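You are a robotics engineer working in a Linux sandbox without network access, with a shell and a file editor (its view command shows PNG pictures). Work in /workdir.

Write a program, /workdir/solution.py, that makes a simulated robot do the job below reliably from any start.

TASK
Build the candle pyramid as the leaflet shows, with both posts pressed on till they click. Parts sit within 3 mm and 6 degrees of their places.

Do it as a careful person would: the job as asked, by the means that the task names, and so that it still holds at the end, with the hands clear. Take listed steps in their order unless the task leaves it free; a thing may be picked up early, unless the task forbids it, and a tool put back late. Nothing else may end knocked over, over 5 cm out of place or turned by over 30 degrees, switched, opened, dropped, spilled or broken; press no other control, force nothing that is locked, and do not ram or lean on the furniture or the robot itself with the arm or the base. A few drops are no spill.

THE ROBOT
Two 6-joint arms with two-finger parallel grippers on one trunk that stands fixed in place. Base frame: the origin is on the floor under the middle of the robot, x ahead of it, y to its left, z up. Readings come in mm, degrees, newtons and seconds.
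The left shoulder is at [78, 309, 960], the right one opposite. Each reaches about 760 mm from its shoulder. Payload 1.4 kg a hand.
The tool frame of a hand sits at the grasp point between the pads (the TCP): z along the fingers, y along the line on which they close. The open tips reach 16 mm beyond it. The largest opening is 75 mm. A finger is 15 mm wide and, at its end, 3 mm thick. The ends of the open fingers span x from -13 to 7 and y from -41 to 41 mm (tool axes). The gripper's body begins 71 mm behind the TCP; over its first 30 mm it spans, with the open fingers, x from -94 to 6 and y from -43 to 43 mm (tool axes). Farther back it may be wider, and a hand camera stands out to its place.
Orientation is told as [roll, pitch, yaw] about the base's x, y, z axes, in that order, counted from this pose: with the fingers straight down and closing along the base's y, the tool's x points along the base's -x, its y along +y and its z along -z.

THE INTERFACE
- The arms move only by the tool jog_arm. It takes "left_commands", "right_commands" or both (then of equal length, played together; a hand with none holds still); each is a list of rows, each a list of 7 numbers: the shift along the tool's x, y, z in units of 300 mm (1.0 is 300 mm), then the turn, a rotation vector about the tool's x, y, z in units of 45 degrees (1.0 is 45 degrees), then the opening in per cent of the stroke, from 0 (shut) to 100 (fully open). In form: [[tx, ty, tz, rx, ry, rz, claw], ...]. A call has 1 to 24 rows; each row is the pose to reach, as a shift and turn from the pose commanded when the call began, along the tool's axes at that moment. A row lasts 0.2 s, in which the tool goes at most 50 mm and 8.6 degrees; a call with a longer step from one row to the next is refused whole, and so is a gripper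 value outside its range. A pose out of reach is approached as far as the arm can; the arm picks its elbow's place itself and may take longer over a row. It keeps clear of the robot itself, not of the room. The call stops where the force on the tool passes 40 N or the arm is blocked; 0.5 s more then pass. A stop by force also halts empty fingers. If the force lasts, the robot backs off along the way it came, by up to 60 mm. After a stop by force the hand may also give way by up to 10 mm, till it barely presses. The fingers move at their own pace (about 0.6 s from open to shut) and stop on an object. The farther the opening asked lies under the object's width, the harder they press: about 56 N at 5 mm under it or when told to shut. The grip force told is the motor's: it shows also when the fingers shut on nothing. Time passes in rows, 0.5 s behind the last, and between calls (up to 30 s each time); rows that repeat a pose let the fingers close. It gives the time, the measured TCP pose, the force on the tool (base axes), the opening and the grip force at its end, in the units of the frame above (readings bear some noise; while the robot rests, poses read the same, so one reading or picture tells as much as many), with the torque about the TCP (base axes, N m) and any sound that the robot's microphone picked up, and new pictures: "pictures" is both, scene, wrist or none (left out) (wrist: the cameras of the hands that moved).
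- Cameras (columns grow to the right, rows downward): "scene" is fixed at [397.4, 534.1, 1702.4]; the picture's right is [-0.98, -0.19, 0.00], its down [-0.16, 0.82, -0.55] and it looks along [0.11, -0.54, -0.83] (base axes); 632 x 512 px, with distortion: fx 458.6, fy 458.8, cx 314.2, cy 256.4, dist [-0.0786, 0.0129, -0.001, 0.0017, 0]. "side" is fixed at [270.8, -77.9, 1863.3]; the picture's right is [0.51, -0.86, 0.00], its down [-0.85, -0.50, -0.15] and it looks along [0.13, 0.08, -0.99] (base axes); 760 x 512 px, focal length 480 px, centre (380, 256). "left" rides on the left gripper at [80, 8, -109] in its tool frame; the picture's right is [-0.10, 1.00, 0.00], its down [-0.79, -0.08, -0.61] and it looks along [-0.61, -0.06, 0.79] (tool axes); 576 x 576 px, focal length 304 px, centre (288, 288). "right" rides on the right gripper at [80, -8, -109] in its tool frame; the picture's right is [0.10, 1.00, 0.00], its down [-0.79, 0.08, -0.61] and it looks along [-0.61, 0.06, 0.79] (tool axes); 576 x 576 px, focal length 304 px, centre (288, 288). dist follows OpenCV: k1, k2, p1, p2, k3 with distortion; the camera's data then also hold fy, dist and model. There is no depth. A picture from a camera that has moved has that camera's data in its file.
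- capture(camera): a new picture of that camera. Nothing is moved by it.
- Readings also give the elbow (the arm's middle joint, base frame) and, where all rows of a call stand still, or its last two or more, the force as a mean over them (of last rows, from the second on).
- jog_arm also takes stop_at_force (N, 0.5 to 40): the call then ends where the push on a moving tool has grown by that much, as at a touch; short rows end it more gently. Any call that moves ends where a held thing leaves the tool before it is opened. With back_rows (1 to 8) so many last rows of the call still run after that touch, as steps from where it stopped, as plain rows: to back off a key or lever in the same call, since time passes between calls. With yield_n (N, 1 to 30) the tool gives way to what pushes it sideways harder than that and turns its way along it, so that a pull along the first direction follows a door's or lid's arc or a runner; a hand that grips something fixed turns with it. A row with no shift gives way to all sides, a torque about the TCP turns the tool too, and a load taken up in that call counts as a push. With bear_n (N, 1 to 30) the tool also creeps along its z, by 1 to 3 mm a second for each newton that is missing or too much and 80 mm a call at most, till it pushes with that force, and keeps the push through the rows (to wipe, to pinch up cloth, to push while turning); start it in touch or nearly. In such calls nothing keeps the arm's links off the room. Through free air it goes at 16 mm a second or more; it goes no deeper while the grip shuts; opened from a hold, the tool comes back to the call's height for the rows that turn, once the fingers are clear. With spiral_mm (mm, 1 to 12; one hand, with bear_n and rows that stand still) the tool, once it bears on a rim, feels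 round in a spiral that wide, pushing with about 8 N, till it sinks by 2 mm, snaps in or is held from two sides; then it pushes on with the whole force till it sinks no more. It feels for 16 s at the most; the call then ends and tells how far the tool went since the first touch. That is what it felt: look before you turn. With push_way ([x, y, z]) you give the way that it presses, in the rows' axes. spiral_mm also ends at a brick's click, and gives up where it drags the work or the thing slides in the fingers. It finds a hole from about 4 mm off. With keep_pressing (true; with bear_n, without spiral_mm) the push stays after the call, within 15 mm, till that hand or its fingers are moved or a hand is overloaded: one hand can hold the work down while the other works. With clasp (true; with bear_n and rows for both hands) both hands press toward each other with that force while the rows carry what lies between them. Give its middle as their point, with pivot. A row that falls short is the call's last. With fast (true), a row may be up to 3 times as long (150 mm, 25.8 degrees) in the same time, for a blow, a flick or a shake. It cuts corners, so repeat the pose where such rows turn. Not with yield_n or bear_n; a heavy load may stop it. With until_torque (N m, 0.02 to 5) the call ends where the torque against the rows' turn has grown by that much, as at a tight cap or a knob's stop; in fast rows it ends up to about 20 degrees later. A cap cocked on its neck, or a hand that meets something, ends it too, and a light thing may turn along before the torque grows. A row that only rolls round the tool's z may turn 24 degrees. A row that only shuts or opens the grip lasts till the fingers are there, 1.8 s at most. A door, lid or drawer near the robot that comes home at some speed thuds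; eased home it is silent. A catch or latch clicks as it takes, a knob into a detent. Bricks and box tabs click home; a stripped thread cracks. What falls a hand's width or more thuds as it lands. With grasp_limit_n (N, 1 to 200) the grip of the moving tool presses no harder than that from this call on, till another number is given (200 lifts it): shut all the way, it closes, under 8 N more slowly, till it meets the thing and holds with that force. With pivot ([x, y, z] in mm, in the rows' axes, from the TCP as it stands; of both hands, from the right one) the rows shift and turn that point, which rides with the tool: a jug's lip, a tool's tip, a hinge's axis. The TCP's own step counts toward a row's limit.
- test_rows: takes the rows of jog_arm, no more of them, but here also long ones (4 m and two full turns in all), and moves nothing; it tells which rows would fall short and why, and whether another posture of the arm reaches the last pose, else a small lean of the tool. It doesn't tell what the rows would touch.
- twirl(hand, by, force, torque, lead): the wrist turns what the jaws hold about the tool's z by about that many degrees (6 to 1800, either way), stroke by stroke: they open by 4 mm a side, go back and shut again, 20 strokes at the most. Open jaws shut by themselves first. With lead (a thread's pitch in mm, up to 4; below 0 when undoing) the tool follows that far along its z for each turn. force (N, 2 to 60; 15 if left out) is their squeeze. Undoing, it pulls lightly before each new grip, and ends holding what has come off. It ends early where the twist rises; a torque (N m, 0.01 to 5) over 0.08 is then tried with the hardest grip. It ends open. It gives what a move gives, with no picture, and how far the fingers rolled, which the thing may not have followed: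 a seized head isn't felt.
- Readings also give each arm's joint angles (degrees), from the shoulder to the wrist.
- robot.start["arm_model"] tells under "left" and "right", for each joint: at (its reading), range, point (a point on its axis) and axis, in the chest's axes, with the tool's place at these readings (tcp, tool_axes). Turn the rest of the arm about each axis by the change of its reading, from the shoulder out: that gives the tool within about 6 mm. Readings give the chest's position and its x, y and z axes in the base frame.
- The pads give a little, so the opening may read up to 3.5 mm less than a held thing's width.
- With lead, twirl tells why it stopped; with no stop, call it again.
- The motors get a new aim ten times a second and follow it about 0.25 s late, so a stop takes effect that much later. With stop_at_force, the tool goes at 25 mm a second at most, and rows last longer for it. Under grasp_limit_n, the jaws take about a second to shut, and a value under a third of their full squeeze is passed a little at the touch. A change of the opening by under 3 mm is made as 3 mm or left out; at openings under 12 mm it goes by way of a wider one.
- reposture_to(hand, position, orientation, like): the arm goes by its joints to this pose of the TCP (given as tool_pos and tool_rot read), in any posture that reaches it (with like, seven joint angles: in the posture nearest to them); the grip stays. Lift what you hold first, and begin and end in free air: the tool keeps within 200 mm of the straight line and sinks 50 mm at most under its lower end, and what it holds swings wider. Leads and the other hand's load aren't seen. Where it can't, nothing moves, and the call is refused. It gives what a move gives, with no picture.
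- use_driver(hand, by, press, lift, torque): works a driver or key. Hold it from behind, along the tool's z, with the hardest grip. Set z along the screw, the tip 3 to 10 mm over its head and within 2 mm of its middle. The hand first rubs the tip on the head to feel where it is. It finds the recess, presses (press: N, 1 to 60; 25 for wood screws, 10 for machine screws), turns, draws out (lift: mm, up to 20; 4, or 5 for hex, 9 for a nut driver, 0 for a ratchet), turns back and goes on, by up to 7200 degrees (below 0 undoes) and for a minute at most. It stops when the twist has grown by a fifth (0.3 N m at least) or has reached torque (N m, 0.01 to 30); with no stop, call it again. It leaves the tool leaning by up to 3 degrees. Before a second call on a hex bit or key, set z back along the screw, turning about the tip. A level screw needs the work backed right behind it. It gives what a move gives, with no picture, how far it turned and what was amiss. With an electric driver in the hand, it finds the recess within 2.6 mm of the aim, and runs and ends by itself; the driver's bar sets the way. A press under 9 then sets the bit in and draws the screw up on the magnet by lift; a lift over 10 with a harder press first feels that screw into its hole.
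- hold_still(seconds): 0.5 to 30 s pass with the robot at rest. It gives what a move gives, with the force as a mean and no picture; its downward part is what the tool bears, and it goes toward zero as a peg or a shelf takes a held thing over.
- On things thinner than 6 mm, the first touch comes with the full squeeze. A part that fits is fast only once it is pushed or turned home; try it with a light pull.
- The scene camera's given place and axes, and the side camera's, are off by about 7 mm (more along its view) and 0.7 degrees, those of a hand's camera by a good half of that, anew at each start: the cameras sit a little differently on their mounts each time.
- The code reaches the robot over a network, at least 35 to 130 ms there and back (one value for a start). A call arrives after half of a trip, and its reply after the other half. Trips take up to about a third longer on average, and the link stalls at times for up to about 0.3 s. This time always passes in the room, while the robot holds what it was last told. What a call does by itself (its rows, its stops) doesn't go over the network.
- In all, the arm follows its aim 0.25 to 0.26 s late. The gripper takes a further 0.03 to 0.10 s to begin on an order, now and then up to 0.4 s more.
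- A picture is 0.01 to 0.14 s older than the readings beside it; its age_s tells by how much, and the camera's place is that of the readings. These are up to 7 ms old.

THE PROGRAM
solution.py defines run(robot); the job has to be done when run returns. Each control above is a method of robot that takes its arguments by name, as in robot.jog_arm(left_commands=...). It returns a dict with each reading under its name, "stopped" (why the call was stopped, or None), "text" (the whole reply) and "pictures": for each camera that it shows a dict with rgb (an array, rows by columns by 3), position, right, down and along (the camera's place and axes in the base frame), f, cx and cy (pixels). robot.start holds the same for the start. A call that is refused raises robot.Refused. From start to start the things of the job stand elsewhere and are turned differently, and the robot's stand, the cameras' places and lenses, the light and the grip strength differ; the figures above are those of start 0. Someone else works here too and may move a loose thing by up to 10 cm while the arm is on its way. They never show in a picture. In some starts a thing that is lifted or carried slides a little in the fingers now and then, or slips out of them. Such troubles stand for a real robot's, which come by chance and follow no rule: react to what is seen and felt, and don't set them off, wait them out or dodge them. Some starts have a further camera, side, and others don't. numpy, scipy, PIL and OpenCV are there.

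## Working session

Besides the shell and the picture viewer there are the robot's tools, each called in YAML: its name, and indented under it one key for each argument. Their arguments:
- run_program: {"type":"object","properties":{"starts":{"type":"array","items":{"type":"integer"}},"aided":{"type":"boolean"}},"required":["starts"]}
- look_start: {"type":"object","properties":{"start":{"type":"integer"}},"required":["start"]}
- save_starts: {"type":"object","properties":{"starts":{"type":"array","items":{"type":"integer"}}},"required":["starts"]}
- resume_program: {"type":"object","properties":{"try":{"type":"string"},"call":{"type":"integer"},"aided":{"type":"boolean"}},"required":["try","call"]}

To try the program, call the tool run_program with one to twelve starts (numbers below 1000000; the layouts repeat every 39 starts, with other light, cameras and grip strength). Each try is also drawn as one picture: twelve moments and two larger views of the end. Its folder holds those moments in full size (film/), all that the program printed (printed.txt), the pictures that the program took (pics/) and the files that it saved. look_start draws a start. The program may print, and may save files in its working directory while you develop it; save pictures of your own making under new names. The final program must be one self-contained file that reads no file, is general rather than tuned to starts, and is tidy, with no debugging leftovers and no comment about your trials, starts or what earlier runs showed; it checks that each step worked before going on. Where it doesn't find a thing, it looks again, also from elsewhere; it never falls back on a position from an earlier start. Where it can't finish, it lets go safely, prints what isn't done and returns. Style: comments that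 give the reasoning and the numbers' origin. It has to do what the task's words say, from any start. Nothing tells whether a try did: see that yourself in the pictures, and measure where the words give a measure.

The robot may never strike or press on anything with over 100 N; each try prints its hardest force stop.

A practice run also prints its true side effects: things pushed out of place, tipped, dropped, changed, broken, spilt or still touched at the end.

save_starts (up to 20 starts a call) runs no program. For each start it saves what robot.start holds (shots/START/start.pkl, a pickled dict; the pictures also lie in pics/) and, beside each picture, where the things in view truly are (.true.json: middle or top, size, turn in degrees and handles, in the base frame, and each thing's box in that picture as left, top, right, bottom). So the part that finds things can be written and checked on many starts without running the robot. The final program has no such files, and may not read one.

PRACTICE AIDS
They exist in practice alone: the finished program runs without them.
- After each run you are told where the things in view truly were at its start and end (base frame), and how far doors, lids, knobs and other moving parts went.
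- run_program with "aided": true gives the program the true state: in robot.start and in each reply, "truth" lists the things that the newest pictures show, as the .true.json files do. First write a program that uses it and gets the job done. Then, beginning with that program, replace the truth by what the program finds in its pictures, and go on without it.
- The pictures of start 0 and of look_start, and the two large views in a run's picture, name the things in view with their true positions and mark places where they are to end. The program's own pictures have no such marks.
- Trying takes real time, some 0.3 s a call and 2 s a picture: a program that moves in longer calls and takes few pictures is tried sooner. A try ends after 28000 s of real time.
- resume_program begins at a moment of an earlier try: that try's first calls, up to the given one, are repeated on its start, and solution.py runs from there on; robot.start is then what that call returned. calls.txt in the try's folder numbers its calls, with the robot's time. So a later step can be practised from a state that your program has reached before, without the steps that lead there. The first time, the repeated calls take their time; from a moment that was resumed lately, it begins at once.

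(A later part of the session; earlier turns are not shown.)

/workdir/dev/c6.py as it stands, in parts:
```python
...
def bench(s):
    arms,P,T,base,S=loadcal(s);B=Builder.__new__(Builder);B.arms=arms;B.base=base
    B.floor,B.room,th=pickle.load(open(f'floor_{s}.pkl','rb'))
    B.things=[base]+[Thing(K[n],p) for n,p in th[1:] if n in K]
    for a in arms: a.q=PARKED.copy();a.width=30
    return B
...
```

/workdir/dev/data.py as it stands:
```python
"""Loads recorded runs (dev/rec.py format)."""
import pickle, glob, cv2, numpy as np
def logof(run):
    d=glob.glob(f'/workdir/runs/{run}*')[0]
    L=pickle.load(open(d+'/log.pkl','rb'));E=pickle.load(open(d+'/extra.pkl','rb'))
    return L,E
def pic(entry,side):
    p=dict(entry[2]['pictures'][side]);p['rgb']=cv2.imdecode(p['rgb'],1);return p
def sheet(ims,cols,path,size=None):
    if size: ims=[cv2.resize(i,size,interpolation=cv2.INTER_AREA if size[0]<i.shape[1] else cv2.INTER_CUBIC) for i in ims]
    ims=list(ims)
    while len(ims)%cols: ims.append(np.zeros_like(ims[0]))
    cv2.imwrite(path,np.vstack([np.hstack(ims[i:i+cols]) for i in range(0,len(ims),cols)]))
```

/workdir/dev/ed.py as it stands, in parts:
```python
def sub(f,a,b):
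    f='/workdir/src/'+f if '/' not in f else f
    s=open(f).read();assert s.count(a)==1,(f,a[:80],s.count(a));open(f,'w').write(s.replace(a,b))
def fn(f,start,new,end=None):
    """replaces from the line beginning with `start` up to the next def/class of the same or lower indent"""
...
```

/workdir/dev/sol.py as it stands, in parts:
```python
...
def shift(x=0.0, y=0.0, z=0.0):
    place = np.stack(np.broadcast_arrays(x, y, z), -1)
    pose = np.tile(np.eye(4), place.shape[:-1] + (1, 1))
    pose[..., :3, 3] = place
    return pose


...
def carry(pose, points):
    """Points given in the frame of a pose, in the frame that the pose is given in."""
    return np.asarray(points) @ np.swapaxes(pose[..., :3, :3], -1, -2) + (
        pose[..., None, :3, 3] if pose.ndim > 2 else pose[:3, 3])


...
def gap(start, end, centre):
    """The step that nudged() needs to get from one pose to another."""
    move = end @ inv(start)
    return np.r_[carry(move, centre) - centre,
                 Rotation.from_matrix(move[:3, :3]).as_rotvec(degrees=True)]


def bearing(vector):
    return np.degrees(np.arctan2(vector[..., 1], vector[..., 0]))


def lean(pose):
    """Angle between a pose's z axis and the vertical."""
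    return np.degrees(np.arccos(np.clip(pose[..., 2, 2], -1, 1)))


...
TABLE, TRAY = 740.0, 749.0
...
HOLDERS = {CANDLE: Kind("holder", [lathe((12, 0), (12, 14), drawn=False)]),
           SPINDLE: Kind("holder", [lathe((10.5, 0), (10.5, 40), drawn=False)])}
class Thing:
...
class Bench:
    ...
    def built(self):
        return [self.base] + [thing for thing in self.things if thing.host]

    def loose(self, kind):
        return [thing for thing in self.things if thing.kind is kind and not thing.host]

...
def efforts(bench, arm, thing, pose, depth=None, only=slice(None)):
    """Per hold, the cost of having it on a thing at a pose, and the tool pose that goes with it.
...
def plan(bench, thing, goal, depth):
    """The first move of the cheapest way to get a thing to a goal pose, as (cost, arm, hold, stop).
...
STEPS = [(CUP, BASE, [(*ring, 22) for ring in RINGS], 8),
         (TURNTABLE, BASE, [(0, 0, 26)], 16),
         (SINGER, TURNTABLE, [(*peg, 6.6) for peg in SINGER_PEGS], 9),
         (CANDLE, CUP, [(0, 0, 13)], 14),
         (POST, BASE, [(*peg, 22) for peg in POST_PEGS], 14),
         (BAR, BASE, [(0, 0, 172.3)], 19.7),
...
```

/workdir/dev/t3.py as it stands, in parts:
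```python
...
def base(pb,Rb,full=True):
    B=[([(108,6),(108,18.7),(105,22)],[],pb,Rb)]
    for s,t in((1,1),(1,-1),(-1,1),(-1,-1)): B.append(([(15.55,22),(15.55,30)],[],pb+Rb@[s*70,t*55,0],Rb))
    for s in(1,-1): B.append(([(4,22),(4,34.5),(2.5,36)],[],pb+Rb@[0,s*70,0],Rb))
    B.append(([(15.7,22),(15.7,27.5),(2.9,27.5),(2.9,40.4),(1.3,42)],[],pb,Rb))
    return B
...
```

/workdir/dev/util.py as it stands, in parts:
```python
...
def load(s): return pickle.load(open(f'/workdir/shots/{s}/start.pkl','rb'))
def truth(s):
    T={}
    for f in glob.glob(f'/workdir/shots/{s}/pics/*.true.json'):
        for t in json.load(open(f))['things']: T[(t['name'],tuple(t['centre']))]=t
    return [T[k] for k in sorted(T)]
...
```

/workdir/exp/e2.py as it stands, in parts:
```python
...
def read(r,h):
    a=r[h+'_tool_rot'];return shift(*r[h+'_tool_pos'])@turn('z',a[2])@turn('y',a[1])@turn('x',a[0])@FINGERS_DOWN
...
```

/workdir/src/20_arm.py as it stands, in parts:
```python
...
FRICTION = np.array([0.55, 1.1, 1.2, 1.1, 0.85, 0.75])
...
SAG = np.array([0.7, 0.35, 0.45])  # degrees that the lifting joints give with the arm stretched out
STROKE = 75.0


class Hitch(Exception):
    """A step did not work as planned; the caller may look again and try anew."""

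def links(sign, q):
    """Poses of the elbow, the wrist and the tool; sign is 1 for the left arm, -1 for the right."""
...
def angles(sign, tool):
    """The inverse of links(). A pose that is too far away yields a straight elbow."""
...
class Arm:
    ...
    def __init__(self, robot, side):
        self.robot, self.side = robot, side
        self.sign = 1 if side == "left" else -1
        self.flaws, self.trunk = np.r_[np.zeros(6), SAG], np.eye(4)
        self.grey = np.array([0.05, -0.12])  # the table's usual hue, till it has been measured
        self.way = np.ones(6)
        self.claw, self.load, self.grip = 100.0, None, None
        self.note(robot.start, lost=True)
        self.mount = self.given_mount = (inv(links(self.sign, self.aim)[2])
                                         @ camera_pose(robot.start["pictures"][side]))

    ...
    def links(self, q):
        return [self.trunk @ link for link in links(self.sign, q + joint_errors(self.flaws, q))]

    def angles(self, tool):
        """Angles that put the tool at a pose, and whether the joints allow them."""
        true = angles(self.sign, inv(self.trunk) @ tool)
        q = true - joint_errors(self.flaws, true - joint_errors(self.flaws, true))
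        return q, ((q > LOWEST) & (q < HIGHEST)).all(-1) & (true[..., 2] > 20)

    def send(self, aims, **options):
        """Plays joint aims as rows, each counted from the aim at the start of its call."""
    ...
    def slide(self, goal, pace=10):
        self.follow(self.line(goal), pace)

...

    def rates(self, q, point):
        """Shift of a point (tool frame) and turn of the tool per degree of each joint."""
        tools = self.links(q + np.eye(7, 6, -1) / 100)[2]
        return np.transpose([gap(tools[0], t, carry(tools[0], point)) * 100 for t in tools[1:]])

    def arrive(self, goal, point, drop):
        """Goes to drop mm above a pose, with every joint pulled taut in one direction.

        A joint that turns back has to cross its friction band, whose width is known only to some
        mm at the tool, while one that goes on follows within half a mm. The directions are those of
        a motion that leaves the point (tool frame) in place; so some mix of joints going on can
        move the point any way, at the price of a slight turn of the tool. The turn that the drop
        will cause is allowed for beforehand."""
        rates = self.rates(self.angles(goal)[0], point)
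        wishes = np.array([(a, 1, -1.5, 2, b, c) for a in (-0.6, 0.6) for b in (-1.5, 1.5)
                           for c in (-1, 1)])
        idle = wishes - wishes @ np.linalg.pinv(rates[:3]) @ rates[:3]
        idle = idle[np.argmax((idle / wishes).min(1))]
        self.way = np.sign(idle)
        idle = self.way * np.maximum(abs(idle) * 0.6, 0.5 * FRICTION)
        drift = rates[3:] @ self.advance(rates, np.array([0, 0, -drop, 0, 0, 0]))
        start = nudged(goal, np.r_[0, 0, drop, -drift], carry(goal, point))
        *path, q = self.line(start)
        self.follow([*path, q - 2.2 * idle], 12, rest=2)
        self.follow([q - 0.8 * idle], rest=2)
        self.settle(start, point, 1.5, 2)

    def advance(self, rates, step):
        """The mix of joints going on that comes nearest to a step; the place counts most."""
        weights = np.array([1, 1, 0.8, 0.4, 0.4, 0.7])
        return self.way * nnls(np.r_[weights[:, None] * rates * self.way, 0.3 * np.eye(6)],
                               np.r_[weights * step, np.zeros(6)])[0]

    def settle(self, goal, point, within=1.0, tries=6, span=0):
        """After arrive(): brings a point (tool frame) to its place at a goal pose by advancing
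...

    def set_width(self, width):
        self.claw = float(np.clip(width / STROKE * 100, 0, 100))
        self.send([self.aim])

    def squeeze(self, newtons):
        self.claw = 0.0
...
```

```bash
cd /workdir && cat src/80_job.py; cat exp/e5.py; cat exp/e6.py; cat dev/rec.py dev/build.py
```

```text
# --------------------------------------------------------------------------------------------
# Handling the parts
# --------------------------------------------------------------------------------------------

# The leaflet's steps: each part, what it sits on, where on that, and how deep it goes in.
STEPS = [(CUP, BASE, [(*ring, 22) for ring in RINGS], 8),
         (TURNTABLE, BASE, [(0, 0, 26)], 16),
         (SINGER, TURNTABLE, [(*peg, 6.6) for peg in SINGER_PEGS], 9),
         (CANDLE, CUP, [(0, 0, 13)], 14),
         (POST, BASE, [(*peg, 22) for peg in POST_PEGS], 14),
         (BAR, BASE, [(0, 0, 172.3)], 19.7),
         (SPINDLE, BASE, [(0, 0, 42)], 148),
         (FAN, SPINDLE, [(0, 0, 155)], 14)]
SQUEEZE = {CANDLE: 18, POST: 200}  # newtons; wax is soft, and a post is pressed on by friction


class Builder(Bench):
    def locate(self, thing, pictures, across):
        """Fits a loose thing to close pictures. Returns whether it is where it was thought to be."""
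        trial = Thing(thing.kind, thing.pose)
        others = [other for other in self.things if other is not thing]
        if across > 3:
            snap(pictures, trial, others, 6)
        fit(pictures, [trial], [resting(trial, across, 1.2, 0.5 if lean(trial.pose) < 4 else 4)], others)
        thing.score = trial.score
        if trial.score > 0.33:
            thing.pose = trial.pose
        return trial.score > 0.33

    def grasp(self, arm, thing, hold):
        """Closes the fingers on a thing. Returns how far the hand has to rise to be clear."""
        holds = HOLDS[thing.kind]
        width, point = holds.widths[hold], (0, 0, holds.pads[hold])
        tool = efforts(self, arm, thing, thing.pose, only=[hold])[1][0]
        relative, rise = inv(thing.pose) @ tool, rise_over(thing, thing.pose, tool)
        q = arm.angles(tool)[0][None]
        # Open as wide as the neighbours allow, and beyond the least gap only while they stay as far off.
        arm.set_width(width + 2 * max(spare for spare in (GAP, 9, 13) if spare == GAP or self.clearance(
            arm, q, width + 2 * spare, thing)[0][0] > spare - 3))
        self.travel(arm, arm.angles(shift(z=rise) @ tool)[0])
        if not self.locate(thing, [self.look(arm)], 5):
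            raise Lost(thing)
        arm.arrive(thing.pose @ relative, point, 7)
        if not self.locate(thing, [self.look(arm)], 2):
            raise Lost(thing)
        arm.settle(thing.pose @ relative, point)
        arm.squeeze(SQUEEZE.get(thing.kind, 35))
        # The pads centre the thing and square it up.
        grip = inv(arm.tool) @ thing.pose
        middle = carry(grip @ relative, point)
        across = grip[:3, 0] * np.sign(grip[1, 0]) if thing.kind is BAR else (0, 1, 0) - grip[1, 2] * grip[:3, 2]
        arm.grip = nudged(grip, np.r_[0, -middle[1], 0, np.degrees(np.cross(across, (0, 1, 0)))], middle)
        if not width - 5.5 < arm.width < width + 2:
            raise Hitch(f"the fingers closed to {arm.width:.0f} mm on the {thing.kind.name}")
        return rise

    def take(self, arm, thing, hold):
        rise = self.grasp(arm, thing, hold)
        arm.load = thing
        arm.slide(shift(z=rise) @ arm.tool)

    def release(self, arm, hold):
        """Lets go and rises clear."""
        thing, width = arm.load, HOLDS[arm.load.kind].widths[hold]
        thing.pose, arm.load = arm.tool @ arm.grip, None
        arm.set_width(width + 2 * GAP)
        arm.slide(shift(z=rise_over(thing, thing.pose, arm.tool)) @ arm.tool)

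    def in_hand(self, arm):
        """The mover for a held thing: it may slide along the pads and swing between them."""
        return [arm.load], arm.tool @ shift(z=8), (2.5, 0.5, 2.5, 1, 5, 1)

    def track(self, pictures, parts, arm=None):
        """Fits the pyramid, some of its parts and what an arm holds to pictures from both hands.
        All ends up relative to the first camera, so the arms' own errors drop out."""
        def movers():
            return [(self.built(), self.base.pose, (3, 3, 2, 0.4, 0.4, 1.5))] + [
                ([each], each.pose, (2, 2, 2, 0.3, 0.3, 0.3)) for each in pictures[1:]]
        fit(pictures, [self.base, *parts], movers(), self.things, (5, 3, 2))
        plays = [([part] + [thing for thing in self.things if thing.host is part], part.pose,
                  (0.6, 0.6, 0.5, 0.7, 0.7, 4)) for part in parts]
        held = [arm.load] if arm else []
        fit(pictures, [self.base, *parts, *held], movers() + plays + [self.in_hand(arm) for _ in held],
            self.things, (4, 3, 2, 1.5, 1, 1))
        if arm:
            arm.grip = inv(arm.tool) @ arm.load.pose

    def over(self, arm, hold, pose, depth):
        """Carries the load to above a pose. Returns its spin about the pose's axis."""
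        thing = arm.load
        cost, tool = efforts(self, arm, thing, pose, depth, [hold])
        if not np.isfinite(cost[0]):
            raise Hitch(f"the {thing.kind.name}'s place is blocked")
        spin = turn("z", bearing((inv(pose) @ tool[0] @ arm.grip)[:, 1]) - 90)
        if thing.kind is BAR:
            spin = turn("z", 180 * (spin[0, 0] < 0))
        self.travel(arm, arm.angles(shift(z=depth + HOVER) @ tool[0])[0])
        return spin

    def put_down(self, arm, hold, pose):
        """Sets the load on the ground and finds how it has come to rest."""
        thing = arm.load
        pose = pose @ self.over(arm, hold, pose, 0)
        fit([self.look(arm)], [thing], [self.in_hand(arm)], self.things, (4, 3, 2, 1.5, 1, 1))
        arm.grip = inv(arm.tool) @ thing.pose
        point = carry(arm.grip, (0, 0, 0 if lean(pose) < 5 else thing.kind.height / 2))
        arm.arrive(pose @ inv(arm.grip), point, 7)
        arm.settle(shift(z=-1) @ pose @ inv(arm.grip), point, tries=3)
        self.release(arm, hold)
        if not self.locate(thing, [self.look(arm)], 5):
            raise Lost(thing)

    def seat(self, arm, hold, host, place, depth):
        """Puts the load into its seat while the other hand's camera watches from the side."""
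        thing, watcher = arm.load, self.other(arm)
        parts = [host] if host is not self.base else []
        spin = self.over(arm, hold, host.pose @ shift(*place), depth)

        def goal(height):
            return host.pose @ shift(*place) @ shift(z=height) @ spin @ inv(arm.grip)

        def look():
            self.track([self.look(arm), self.look(watcher)], parts, arm)
            return carry(arm.grip, (0, 0, 0))
        mouth = carry(host.pose @ shift(*place), np.r_[circle(13, 8, depth + 2), circle(16, 8, depth + 20)])
        self.best_view(watcher, mouth, (220, 260, 310, 370), (arm.tool @ arm.mount)[:3, 3],
                       arm.angles(goal(0))[0])
        point = look()
        arm.arrive(goal(0.6 * depth), point, 0.4 * depth + 7)
        for _ in range(3):
            point = look()
            error = gap(arm.tool, goal(depth + 7), carry(arm.tool, point))
            trace("error", error, self.base.score, thing.score)
            if norm(error[:2]) < 2:
                break
            arm.settle(shift(*error[:3]) @ arm.tool, point)
        arm.settle(goal(depth + 1.5), point, 0.6)
        trace("mouth", gap(arm.tool, goal(depth + 1.5), carry(arm.tool, point)))
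        arm.settle(goal(-1.5), point, tries=3)
        trace("seat", gap(arm.tool, goal(0), carry(arm.tool, point)), arm.text[:0])
        arm.relax()
        self.release(arm, hold)
        pictures = [self.look(arm), self.look(watcher)]
        self.track(pictures, parts)
        fit(pictures, [thing], [([thing], thing.pose, (3, 3, 3, 5, 5, 5))], self.things)
        offset = inv(host.pose @ shift(*place)) @ thing.pose
        trace("result", offset[:3, 3], lean(offset), thing.score)
        thing.host, thing.seat = host, place

    def drag(self, arm, hold, way):
        """Pulls the base over the table by its pin."""
        rise = self.grasp(arm, self.base, hold)
        goal, start = shift(*way) @ arm.tool, arm.tool
        for _ in range(4 + int(norm(way) / 15)):
            left = goal[:3, 3] - arm.tool[:3, 3]
            along = left @ way / norm(way)
            trace("drag", left, arm.force)
            if along < 5:
                break
            arm.slide(shift(*-way / norm(way) * max(along - 25, 0)) @ goal, 8)
        arm.relax()
        moved = shift(*(arm.tool - start)[:2, 3])
        for thing in self.built():
            thing.pose = moved @ thing.pose
        arm.set_width(30)
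        arm.slide(shift(z=rise) @ arm.tool)


class Lost(Hitch):
    """A thing is not where it was thought to be."""

    def __init__(self, thing):
        super().__init__(f"a {thing.kind.name} is not where it was")
        self.thing = thing
def run(robot):
    b=load_state(robot,STATE)
    seats=sorted(STEPS[0][2],key=lambda p:carry(b.base.pose,p)[0])[:2]
    for place in seats:
        for _ in range(3):
            (cost,arm,hold,stop),t=min(((plan(b,t,b.base.pose@shift(*place),8),t) for t in b.loose(CUP) if abs(t.pose[1,3])<120),key=lambda o:o[0][0])
            trace('plan',cost,arm.side,hold,t.middle(),lean(t.pose),None if stop is None else stop[:3,3],len(robot.log))
            b.park(b.other(arm));b.take(arm,t,hold);trace('took',arm.width,t.score)
            if stop is None: b.seat(arm,hold,b.base,place,8);break
            b.put_down(arm,hold,stop)
    save_state(b,'s1.pkl')
    c=np.array([efforts(b,a,b.base,b.base.pose)[0] for a in b.arms]);side,hold=np.unravel_index(c.argmin(),c.shape)
    arm=b.arms[side];b.park(b.other(arm));trace('drag',c.min(),arm.side,len(robot.log))
    b.drag(arm,hold,np.array([-80.,0,0]));b.look(arm);b.park(arm)
def run(robot):
    b=load_state(robot,STATE);rng=np.random.default_rng(1);pt=np.array([0,0,25.])
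    for arm in b.arms[::-1]:
        b.park(b.other(arm));n=0
        while n<18:
            x,y,z=rng.uniform(400,580),rng.uniform(-70,20),rng.choice([825,840,900,980])
            yaw=bearing(np.array([x-60,y-300*arm.sign]))+rng.uniform(-35,35);goal=hand_pose((x,y,z),yaw,rng.uniform(0,45))
            q,ok=arm.angles(goal);d=np.array([0,1.2,0,0,0,0]);mv=[1,3,4]
            if not ok or q[2]<45 or b.free(arm,q[None])[0]<12 or b.free(arm,(q-4*d)[None])[0]<22 or not (q+4<HIGHEST).all(): continue
            mode=n%3;n+=1
            b.travel(arm,q-4*d,rest=1)
            arm.send(list(np.linspace(arm.aim,np.where(d>0,q-1.3*d+FRICTION,arm.q),5)[1:]))
            goal=shift(*rng.normal(0,1.5,2))@goal;rec=[]
            def need():
                J=arm.rates(arm.q,pt)[:3,mv];s=np.linalg.solve(J,gap(arm.tool,goal,carry(arm.tool,pt))[:3]);step=np.zeros(6);step[mv]=s
                m=J[:,1:]@s[1:];return step,(m-J[:,0]*m[2]/J[2,0])[:2]
            F=np.array([0,0,0,.85,.85,0]);peak=None
            for k in range(4):
                step,miss=need();rec.append((step.copy(),miss,arm.aim-arm.q));step[1]=0
                if k==3: break
                rest=np.where(F>0,arm.q+step,arm.aim)
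                if mode==0:
                    way=np.sign(step)*(abs(step)>.12);top=rest+way*F
                    arm.send([rest+.5*way*F,top,top,top,rest])
                else:
                    way=np.array([0,0,0,-1,1,0.]);back=(.6,1.2)[mode-1]
                    peak=rest+way*F if peak is None else peak+step
                    low=rest-way*(F+back)
                    arm.send([low,low,*np.linspace(rest+way*(F-back),peak,4),peak,peak,rest])
            step,miss=need();arm.send(list(np.linspace(arm.aim,arm.aim+step*(d>0),4)[1:]));rec.append((*need(),arm.aim-arm.q))
            EXTRA.append((arm.side,mode,q,rec))


# ---- dev harness: record every call and reply ----
import pickle as _pickle, traceback as _tb, time as _time
class _Rec:
    def __init__(s, robot):
        s._r = robot; s.start = robot.start; s.Refused = robot.Refused; s.log = [('start', {}, s._pack(robot.start))]
    def _pack(s, r):
        r = dict(r)
        if r.get('pictures'):
            r['pictures'] = {k: dict(v, rgb=cv2.imencode('.png', v['rgb'])[1]) for k, v in r['pictures'].items() if k in ('left', 'right')}
        return r
    def __getattr__(s, name):
        f = getattr(s._r, name)
        def call(**kw):
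            try: r = f(**kw)
            except s.Refused as e:
                s.log.append((name, kw, dict(refused=str(e)))); raise
            s.log.append((name, kw, s._pack(r))); return r
        return call
_run = run
EXTRA = []
def run(robot):
    np.set_printoptions(precision=1, suppress=True, linewidth=200)
    r = _Rec(robot); t = _time.time(); c = _time.process_time()
    try: _run(r)
    except Exception: print(_tb.format_exc()[-1500:])
    finally:
        _pickle.dump(r.log, open('log.pkl', 'wb')); _pickle.dump(EXTRA, open('extra.pkl', 'wb'))
        print('calls', len(r.log), 'pics', sum(n == 'capture' for n, _, _ in r.log), 'real %.0f cpu %.0f' % (_time.time() - t, _time.process_time() - c))

def _fmt(x):
    if isinstance(x, (float, np.floating)): return '%.2f' % x
    if isinstance(x, np.ndarray) and x.dtype.kind == 'f': return '[' + ' '.join('%.1f' % v for v in x.ravel()) + ']'
    if isinstance(x, (list, tuple)): return '(' + ' '.join(map(_fmt, x)) + ')'
    return str(x)
def trace(*a):
    print(*map(_fmt, a))
def load_state(robot, blob):
    import zlib, base64
    S = _pickle.loads(zlib.decompress(base64.b85decode(blob)))
    b = Builder.__new__(Builder); b.robot = robot; b.floor, b.room = S['floor'].astype(float), S['room'].astype(float)
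    kinds = {(k.name, k.height): k for k in [BASE, *PARTS, *HOLDERS.values()]}
    b.things = [Thing(kinds[t[:2]], t[2]) for t in S['things']]; b.base = b.things[0]
    for t, r in zip(b.things, S['things']): t.score, t.host, t.seat = r[3], None if r[4] is None else b.things[r[4]], r[5]
    b.arms = []
    for d, l in zip(S['arms'], S['loads']):
        a = Arm.__new__(Arm); vars(a).update(d); a.robot = robot; a.load = None if l is None else b.things[l]; b.arms.append(a)
    for k, v in S.get('more', {}).items(): setattr(b, k, v)
    return b
def save_state(b, name='state.pkl'):
    idx = {id(t): i for i, t in enumerate(b.things)}
    _pickle.dump(dict(arms=[{k: v for k, v in vars(a).items() if k not in ('robot', 'load')} for a in b.arms],
        loads=[idx.get(id(a.load)) for a in b.arms], floor=b.floor, room=b.room, call=len(b.robot.log) - 1,
        things=[(t.kind.name, t.kind.height, t.pose, t.score, idx.get(id(t.host)), t.seat) for t in b.things]), open(name, 'wb'))
"""build.py [exp/file.py | final]: concatenates src/*.py (+ experiment + recorder) into solution.py"""
import sys,glob,os
os.chdir('/workdir')
src=''.join(open(f).read() for f in sorted(glob.glob('src/*.py')))
open('dev/sol.py','w').write(src)
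a=sys.argv[1:]
if a==['lib']: sys.exit()
if a!=['final']:
    for f in [f for f in a if f.endswith('.pkl')]:
        import pickle,zlib,base64,numpy as np
        S=pickle.load(open(f,'rb'));S['floor']=S['floor'].astype(np.int16);S['room']=np.minimum(S['room'],250).astype(np.uint8);a.remove(f)
        src+='\nSTATE = '+repr(base64.b85encode(zlib.compress(pickle.dumps(S))))+'\n';print('resume at call',S['call'])
    src+=''.join('\n'+open(f).read() for f in a)+open('dev/rec.py').read()
else: src=src.rstrip()+'\n'
open('solution.py','w').write(src)
print(len(src.split('\n')),'lines')
```

View /workdir/start0/pics/000_scene.png

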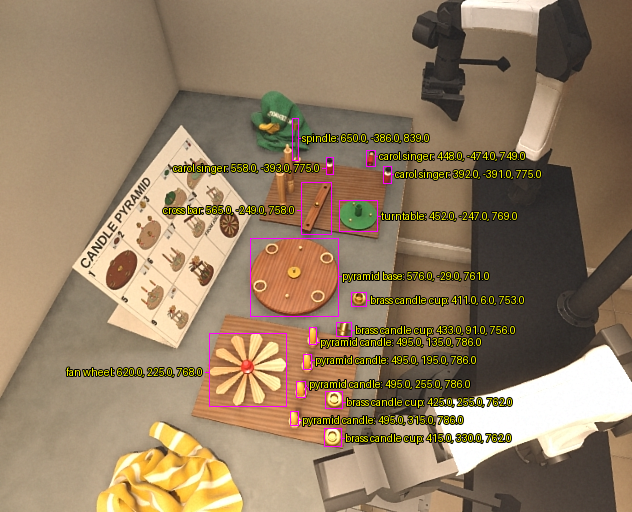

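```bash
cd /workdir && ls runs runs/018_start0 runs/018_start0/film dev exp v | head -150; cat dev/replay.py dev/r1.py dev/c6.py dev/ed.py
```

```text
dev:
a1.py
a2.py
a3.py
a4.py
a5.py
a6.py
b1.py
b10.py
b11.py
b2.py
b3.py
b4.pkl
b4.py
b5.py
b6.py
b7.py
b8.py
b9.py
build.py
c1.py
c2.py
c3.py
c3a.txt
c3b.txt
c4.py
c5.py
c6.py
cal6.pkl
cal6x.pkl
cal_39.pkl
cal_40.pkl
cal_41.pkl
cal_49.pkl
cal_52.pkl
cal_55.pkl
cal_57.pkl
cal_61.pkl
cal_64.pkl
cal_75.pkl
cal_76.pkl
data.py
dims.py
ds.py
ed.py
fitdev.py
floor_39.pkl
floor_40.pkl
floor_41.pkl
floor_49.pkl
floor_52.pkl
floor_55.pkl
floor_57.pkl
floor_61.pkl
floor_64.pkl
floor_75.pkl
floor_76.pkl
lay.py
lib0.py
lib1.py
r1.py
r2.py
r3.py
r4.py
rec.py
replay.py
sol.py
t1.py
t2.py
t3.py
t4.py
t5.py
t6.py
util.py

exp:
e1.py
e2.py
e3.py
e4.py
e5.py
e6.py

runs:
003_start5
004_start5
005_start0
006_start13
007_start6
008_start0
009_start0
009_start6
009_start9
010_start0
011_start1
012_start2
013_start2
015_start39
016_start40
016_start41
016_start49
016_start52
016_start55
016_start57
016_start61
016_start64
016_start75
016_start76
017_start0
018_start0
019_start0
020_start0

runs/018_start0:
calls.txt
extra.pkl
film
film.png
log.pkl
pics
printed.txt
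s1.pkl
solution.py

runs/018_start0/film:
00_0s.png
01_21s.png
02_34s.png
03_68s.png
04_91s.png
05_115s.png
06_131s.png
07_155s.png
08_187s.png
09_222s.png
10_249s.png
11_279s.png

v:
a.png
b.png
c.png
fan.png
floor.png
floor39.png
floor57.png
m0.png
m1.png
m2.png
m3.png
"""replay(run, path=None): runs a solution offline on a recorded log. Returns module namespace; FITS holds (call, caller, pictures, things, others)."""
import pickle,glob,cv2,numpy as np,sys,copy,traceback,types,os
from data import sheet
class End(BaseException): pass
class Fake:
    class Refused(Exception): pass
    def __init__(s,L,upto):
        s.L=L;s.i=0;s.upto=upto;s.start=s.un(L[0][2]);s.log=[0];s.hook=None
    def un(s,r):
        r=dict(r)
        if r.get('pictures'): r['pictures']={k:dict(v,rgb=cv2.imdecode(v['rgb'],1)) for k,v in r['pictures'].items()}
        return r
    def __getattr__(s,n):
        def f(**kw):
            s.i+=1;s.log.append(0)
            if s.i>=len(s.L) or s.i>s.upto: raise End('end of log')
            if s.L[s.i][0]!=n: raise End(f'diverged at {s.i}: {n} vs {s.L[s.i][0]}')
            if 'refused' in s.L[s.i][2]: raise s.Refused(s.L[s.i][2]['refused'])
            return s.un(s.L[s.i][2])
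        return f
def folder(run): return glob.glob(f'/workdir/runs/{run}*')[0]
def replay(run,path=None,upto=1e9,prep=None,callers=('track','locate','seat','put_down')):
    d=folder(run);L=pickle.load(open(d+'/log.pkl','rb'));M=types.ModuleType('m')
    path=path or (d+'/solution.py' if os.path.exists(d+'/solution.py') else '/workdir/solution.py')
    exec(compile(open(path).read(),path,'exec'),M.__dict__);M.L=L;M.R=R=Fake(L,upto);M.FITS=[];f0=M.fit
    M.save_state=lambda *a,**k:None
    def fit(pictures,things,movers,others,*a,**k):
        r=f0(pictures,things,movers,others,*a,**k);c=sys._getframe(1).f_code.co_name
        if callers is None or c in callers: M.FITS.append((R.i,c,[copy.copy(p) for p in pictures],[copy.copy(t) for t in things],[copy.copy(t) for t in others if t not in things]))
        return r
    M.fit=fit
    if prep: prep(M)
    try: M._run(R)
    except End as e: print(e)
    except Exception: print(traceback.format_exc()[-700:])
    return M
def draw(M,p,things,others,around=None,size=300,pad=25):
    im=np.ascontiguousarray(p.rgb[...,::-1]);uv=[p.edges(t,things+others)[1] for t in things]
    if around is None: lo,w=np.zeros(2),576
    else:
        u=p.project(M.carry(around.pose,around.kind.skin) if hasattr(around,'kind') else around)[0]
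        lo,hi=u.min(0)-pad,u.max(0)+pad;w=(hi-lo).max();lo=(lo+hi)/2-w/2
    k=size/w;im=cv2.warpAffine(im,np.array([[k,0,-k*lo[0]],[0,k,-k*lo[1]]]),(size,size),flags=cv2.INTER_CUBIC)
    for n,u in enumerate(uv):
        for x in np.clip((u-lo)*k,-99,3000): cv2.circle(im,(int(x[0]*8),int(x[1]*8)),7,(255,255,0) if n==len(uv)-1 else (0,255,0),-1,cv2.LINE_AA,3)
    return np.ascontiguousarray(im[::-1,::-1])
def show(M,fits,path='/workdir/v/x.png',cols=6,size=260,pad=25,whole=False,around=None):
    ims=[]
    for i,c,P,T,O in fits:
        for p in P:
            im=draw(M,p,T,O,None if whole else around(T) if around else T[-1],size,pad);cv2.putText(im,f'{i} {c[:4]} {T[-1].score:.2f}',(3,14),0,.45,(255,255,255),1,cv2.LINE_AA);ims.append(im)
    sheet(ims,cols,path)
from replay import *
def prep(M):
    s0=M.Arm.settle
    def settle(a,goal,point,*x,**k):
        send=a.send
        def s(aims,**o):
            q0,a0=a.q,a.aim;send(aims,**o);M.trace('     ',M.R.i,'cmd',a.aim-a0,'did',a.q-q0,'lead',(a.aim-a.q)*a.way,'err',M.gap(a.tool,goal,M.carry(a.tool,point)))
        a.send=s;M.trace('   settle',M.gap(a.tool,goal,M.carry(a.tool,point)),'lead',(a.aim-a.q)*a.way,a.way);r=s0(a,goal,point,*x,**k);del a.send;return r
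    M.Arm.settle=settle
M=replay('018',prep=prep,upto=85)
show(M,[f for f in M.FITS if f[3][-1].kind is M.CUP])
from ds import *
import time,pickle
K={k.name:k for k in [*PARTS,BASE]}
def bench(s):
    arms,P,T,base,S=loadcal(s);B=Builder.__new__(Builder);B.arms=arms;B.base=base
    B.floor,B.room,th=pickle.load(open(f'floor_{s}.pkl','rb'))
    B.things=[base]+[Thing(K[n],p) for n,p in th[1:] if n in K]
    for a in arms: a.q=PARKED.copy();a.width=30
    return B
if __name__=='__main__':
    B=bench(39);print({k.name:len(h.tools) for k,h in HOLDS.items()})
    print(B.arms[0].tool.round(1),B.free(B.arms[0],PARKED[None]))
    for place in STEPS[0][2]:
        for t in B.loose(CUP):
            t0=time.time();c,a,h,st=plan(B,t,B.base.pose@shift(*place),8);print(place,t.middle().round(),round(c,1),a.side,h,None if st is None else st[:3,3].round(),round(time.time()-t0,1))
def sub(f,a,b):
    f='/workdir/src/'+f if '/' not in f else f
    s=open(f).read();assert s.count(a)==1,(f,a[:80],s.count(a));open(f,'w').write(s.replace(a,b))
def fn(f,start,new,end=None):
    """replaces from the line beginning with `start` up to the next def/class of the same or lower indent"""
    import re
    f='/workdir/src/'+f if '/' not in f else f
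    L=open(f).read().split('\n');i=[k for k,l in enumerate(L) if l.startswith(start)];assert len(i)==1,(start,i);i=i[0]
    ind=len(start)-len(start.lstrip());j=i+1
    while j<len(L) and not (L[j].strip() and len(L[j])-len(L[j].lstrip())<=ind): j+=1
    while L[j-1].strip()=='' : j-=1
    L[i:j]=new.rstrip('\n').split('\n') if new else []
    open(f,'w').write('\n'.join(L))
```

```bash
cd /workdir && cat > dev/e1.py <<'EOF'
from ed import *
fn('20_arm.py','    def arrive(','''    def wind_up(self, goal, stages, steering):
        """Goes to where so many stages of descend() lead to a pose."""
        self.slide(self.links(self.angles(goal)[0] - stages * RUN_IN * steering)[2], 12)

    def descend(self, goal, point, stages=1, steering=STEERING):
        """Takes the next of the stages that bring a point (tool frame) to its place at a goal pose.

        A joint that turns back has to cross its friction band, whose width is known only to some
        mm at the tool, while one that goes on keeps its lead and follows within about 1 mm. So as
        few joints as possible steer, each in one direction, and the others are left at rest."""
        joints, ways = np.flatnonzero(steering), [0, 1, 2, 5][:np.count_nonzero(steering)]
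        step, lead = np.zeros(6), self.aim - self.q
        step[joints] = np.linalg.solve(self.rates(point)[ways][:, joints],
                                       gap(self.tool, goal, carry(self.tool, point))[ways]) / stages
        way = np.sign(step) * (abs(step) > 0.08)
        lead = np.where((way != 0) & (way * lead < 0.5 * FRICTION), way * FRICTION, lead) * (step != 0)
        self.send(np.linspace(self.aim, self.q + step + lead, 5)[1:])
''')
fn('20_arm.py','    def advance(','')
fn('20_arm.py','    def settle(','')
fn('20_arm.py','    def rates(','''    def rates(self, point):
        """Shift of a point (tool frame) and turn of the tool per degree of each joint."""
        tools = self.links(self.q + np.eye(7, 6, -1) / 100)[2]
        return np.transpose([gap(tools[0], t, carry(tools[0], point)) * 100 for t in tools[1:]])
''')
sub('20_arm.py','STROKE = 75.0\n','''STROKE = 75.0
# One stage of a run-in, about 8.5 mm down, and the joints that steer it: shoulder and wrist.
RUN_IN = np.array([0, 1.1, 0, -0.8, 0.6, 0.4])
STEERING = np.array([0, 1, 0, 1, 1, 0])
''')
sub('20_arm.py','        self.way = np.ones(6)\n','')
s=open('/workdir/src/20_arm.py').read().replace('\n\n\n\n    def set_width','\n\n    def set_width').replace('\n\n\n    def set_width','\n\n    def set_width');open('/workdir/src/20_arm.py','w').write(s)
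EOF
cd dev && python e1.py && cd .. && python dev/build.py lib && cat > dev/f1.py <<'EOF'
from c6 import *
import sys
def sim(B,verbose=False):
    out=[]
    for kind,hk,places,depth in STEPS:
        seats=[(h,p) for h in B.built() if h.kind is hk for p in places]
        seats.sort(key=lambda s:-carry(s[0].pose,s[1])[0]);row=[]
        for h,p in seats:
            goal=h.pose@shift(*p)
            ends=np.array([efforts(B,a,B.loose(kind)[0],goal,depth)[0] for a in B.arms])
            t=min(B.loose(kind),key=lambda t:(np.array([efforts(B,a,t,t.pose)[0] for a in B.arms])+ends).min())
            c,a,hold,st=plan(B,t,goal,depth)
            row.append('%.0f%s(%.0f)'%(c,a.side[0] if st is None else '*',ends.min()))
            t.pose,t.host,t.seat=goal,h,p
        out.append(kind.name[:4]+' '+' '.join(row))
    return ' | '.join(out)
if __name__=='__main__':
  for s in map(int,sys.argv[1:]):
    B=bench(s);t0=time.time()
    for t in list(B.things):
        if t.kind in HOLDERS and lean(t.pose)<10: B.things.append(Thing(HOLDERS[t.kind],shift(*t.pose[:2,3],TRAY)))
    print(s,B.base.pose[:2,3].round(),round(bearing(B.base.pose[:,0])),sim(B),round(time.time()-t0),flush=True)
EOF
cd dev && (OMP_NUM_THREADS=1 timeout 560 python f1.py 39 40 41 49 52 55 > f1a.txt 2>&1 & OMP_NUM_THREADS=1 timeout 560 python f1.py 57 61 64 75 76 > f1b.txt 2>&1; wait; cat f1a.txt f1b.txt)
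```

```text
39 [568. -30.] 0 cup 2l(1) 2r(1) 1l(0) 1l(0) | turn 1r(0) | sing 1r(1) 2r(0) 3r(0) | cand 2l(1) 1r(1) 0l(0) 1l(0) | post 2r(1) 1r(0) | bar infl(4) | spin 4r(2) | fan 2l(1) 16
40 [353.  47.] 88 cup 1l(0) 1l(0) 1l(0) 8*(0) | turn 0r(0) | sing 0r(0) 1r(0) 3r(0) | cand 0l(0) 0l(0) 0l(0) 0l(0) | post 0r(0) 0r(0) | bar 1r(0) | spin 2r(1) | fan 0l(0) 28
41 [386.  91.] 2 cup 1l(0) 1l(0) 3l(0) 8*(0) | turn 0l(0) | sing 1r(0) 1r(0) 1r(0) | cand 0l(0) 0l(0) 0l(0) 0l(0) | post 0r(0) 1r(0) | bar 2r(0) | spin 3r(1) | fan 0l(0) 49
49 [419. -35.] 176 cup 1l(0) 1r(0) 1l(0) 11*(0) | turn 0r(0) | sing 0r(0) 0r(0) 2r(0) | cand 0l(0) 1r(0) 0l(0) 0l(0) | post 1r(0) 1r(0) | bar 1r(0) | spin 2r(1) | fan 1l(0) 50
52 [372. -45.] -3 cup 1l(0) 1r(0) 1l(0) 8*(0) | turn 0r(0) | sing 0r(0) 0r(0) 1r(0) | cand 0l(0) 0r(0) 0l(0) 0l(0) | post 0r(0) 0r(0) | bar 1r(0) | spin 1r(1) | fan 1l(0) 49
55 [343. -16.] 91 cup 1r(0) 1l(0) 1l(0) infl(0) | turn 0r(0) | sing 0r(0) 0r(0) 2r(0) | cand 0r(0) 0l(0) 0l(0) 0l(0) | post 0r(0) 0r(0) | bar 1r(0) | spin 1r(1) | fan 0l(0) 25
57 [594.  73.] 0 cup 2l(2) 2l(1) 1l(1) 1l(0) | turn 1l(0) | sing 3l(1) 1r(1) 10*(0) | cand 2l(1) 1l(1) 0l(0) 0l(0) | post 2r(1) 4r(0) | bar infl(inf) | spin 10*(2) | fan 2l(1) 43
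61 [515. -54.] -2 cup 2r(1) 2r(1) 1l(0) 6l(0) | turn 0r(0) | sing 0r(0) 1r(0) 4r(0) | cand 1l(1) 1r(0) 0l(0) 0l(0) | post 1r(0) 1r(0) | bar 2r(1) | spin 3r(2) | fan 2l(0) 18
64 [392.  97.] -7 cup 1l(0) 1l(0) 1l(0) 1l(0) | turn 0l(0) | sing 1l(0) 2r(0) infl(0) | cand 0l(0) 0l(0) 0l(0) 0l(0) | post 1l(0) 0r(0) | bar 1l(0) | spin 3r(1) | fan 0l(0) 23
75 [439. 105.] 79 cup 1l(0) 1l(0) 1l(0) 1l(0) | turn 0l(0) | sing 0l(0) 2l(0) 3r(0) | cand 0l(0) 0l(0) 0l(0) 0l(0) | post 1l(0) 0r(0) | bar 1l(0) | spin 3r(1) | fan 0l(0) 22
76 [608.  37.] -2 cup 3l(1) 3r(2) 1l(0) infl(1) | turn 1l(0) | sing 4l(1) 3r(0) 1r(1) | cand 2l(1) 3l(1) 0l(0) 1l(0) | post 4r(1) 2r(1) | bar infl(inf) | spin 11*(2) | fan 2l(1) 48
```

```bash
cd /workdir/dev && cat lay.py util.py | head -60; python - <<'EOF'
from util import *
import json,glob
print(json.dumps(json.load(open(glob.glob('/workdir/shots/1/pics/*scene*.true.json')[0])))[:900])
EOF
```

```text
from util import *
import sys
for s in range(39):
    T=truth(s)
    print('---',s)
    d={}
    for t in T: d.setdefault(t['name'],[]).append(t)
    if s==0: print(T[0]); print(d.keys())
    o=[]
    for n,k in (('pyramid base','B'),('turntable','T'),('cross bar','X'),('spindle','S'),('fan wheel','F'),('pyramid candle','c'),('brass candle cup','u'),('carol singer','s')):
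        o.append(k+':'+' '.join(f"({t['centre'][0]:.0f},{t['centre'][1]:.0f}"+(f",y{t.get('yaw',t.get('turn',0)):.0f}" if k in 'BX' else '')+(f",t{t['tilt']:.0f}" if t.get('tilt',0)>3 else '')+")" for t in (d.get(n,[])[:1] if k=='c' else d.get(n,[]))))
    print(' '.join(o))
import numpy as np, cv2, pickle, json, glob
from scipy.spatial.transform import Rotation as Rot
def load(s): return pickle.load(open(f'/workdir/shots/{s}/start.pkl','rb'))
def truth(s):
    T={}
    for f in glob.glob(f'/workdir/shots/{s}/pics/*.true.json'):
        for t in json.load(open(f))['things']: T[(t['name'],tuple(t['centre']))]=t
    return [T[k] for k in sorted(T)]
def ray(p,uv):
    K=np.array([[p['f'],0,p['cx']],[0,p.get('fy',p['f']),p['cy']],[0,0,1.]])
    n=cv2.undistortPoints(np.array(uv,float).reshape(-1,1,2),K,np.array(p.get('dist',np.zeros(5)),float)).reshape(2)
    d=n[0]*np.array(p['right'])+n[1]*np.array(p['down'])+np.array(p['along'])
    return np.array(p['position'],float),d/np.linalg.norm(d)
def tri(rays):
    A=np.zeros((3,3));b=np.zeros(3)
    for o,d in rays:
        M=np.eye(3)-np.outer(d,d);A+=M;b+=M@o
    return np.linalg.solve(A,b)
def sheet(ims,cols,path,size=None):
    if size: ims=[cv2.resize(i,size,interpolation=cv2.INTER_AREA if size[0]<i.shape[1] else cv2.INTER_CUBIC) for i in ims]
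    ims=list(ims)
    while len(ims)%cols: ims.append(np.zeros_like(ims[0]))
    cv2.imwrite(path,np.vstack([np.hstack(ims[i:i+cols]) for i in range(0,len(ims),cols)]))
{"time_s": 0.0, "things": [{"name": "pyramid base", "centre": [341.0, 52.0, 761.0], "size": [216.0, 216.0, 42.0], "yaw": 179.0, "tilt": 0, "foot_top_z": [740.0, 782.0], "box": [253, 235, 350, 333]}, {"name": "brass candle cup", "centre": [297.0, 437.0, 762.0], "size": [34.0, 34.0, 27.0], "yaw": 73.0, "tilt": 0, "foot_top_z": [749.0, 776.0], "box": [181, 167, 197, 182]}, {"name": "pyramid candle", "centre": [345.0, 415.0, 786.0], "size": [14.0, 14.0, 74.0], "yaw": -90.0, "tilt": 0, "foot_top_z": [749.0, 823.0], "box": [205, 148, 216, 173]}, {"name": "brass candle cup", "centre": [227.0, 427.0, 756.0], "size": [34.0, 34.0, 27.0], "yaw": 161.0, "tilt": 45, "foot_top_z": [733.0, 780.0], "box": [156, 186, 172, 202]}, {"name": "pyramid candle", "centre": [345.0, 355.0, 786.0], "size": [14.0, 14.0, 74.0], "yaw": -90.0, "tilt": 0, "foot_top_z": [749.0, 823.0], "box": [220, 164, 230, 189]}, {"nam
```

```bash
cd /workdir/dev && python - <<'EOF'
from util import *
for s in range(39):
    d={}
    for t in truth(s): d.setdefault(t['name'],[]).append(t)
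    B=d['pyramid base'][0];X=d.get('cross bar',[None])[0];S=d.get('spindle',[None])[0]
    b=np.array(B['centre'][:2]);y=(B['yaw']+90+45)%180-45
    lane=[(n[-6:],int(t['centre'][0]),int(t['centre'][1])) for n in d for t in d[n] if n!='pyramid base' and t['centre'][0]<b[0] and np.hypot(max(b[0]-90-t['centre'][0],0),t['centre'][1]-b[1])<135]
    r=np.hypot(X['centre'][0]-60,X['centre'][1]+300) if X else 0
    if b[0]>500 or r>480: print(s,b,round(y),'bar',X and X['centre'][:2],X and X['yaw'],round(r),X and X['tilt'],lane if b[0]>530 else '')
EOF
```

```text
0 [576. -29.] 0 bar [565.0, -249.0] -98.0 508 0 [('le cup', 411, 6), ('le cup', 433, 91)]
1 [341.  52.] 89 bar [544.0, -162.0] 91.0 503 0 
7 [516.  71.] 2 bar [541.0, -237.0] -76.0 485 0 
8 [486.  57.] 97 bar [555.0, -205.0] -90.0 504 0 
14 [523.  21.] 87 bar [493.0, -226.0] 104.0 439 0 
18 [589.  72.] 0 bar [555.0, -205.0] -90.0 504 0 [('le cup', 422, 140)]
19 [548. -44.] 1 bar [608.0, -257.0] -87.0 550 0 []
22 [510. -40.] 0 bar [505.0, -305.0] -90.0 445 0 
23 [517. 123.] 94 bar [505.0, -155.0] -90.0 468 0 
24 [560.   5.] 83 bar [505.0, -255.0] -90.0 447 0 []
28 [547.  59.] -6 bar [505.0, -205.0] -90.0 455 0 [('le cup', 372, 85)]
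31 [521.  10.] -1 bar [505.0, -255.0] -90.0 447 0 
35 [527.  60.] -10 bar [505.0, -205.0] -90.0 455 0 
37 [608.  18.] -3 bar [591.0, -278.0] 83.0 531 0 []
```

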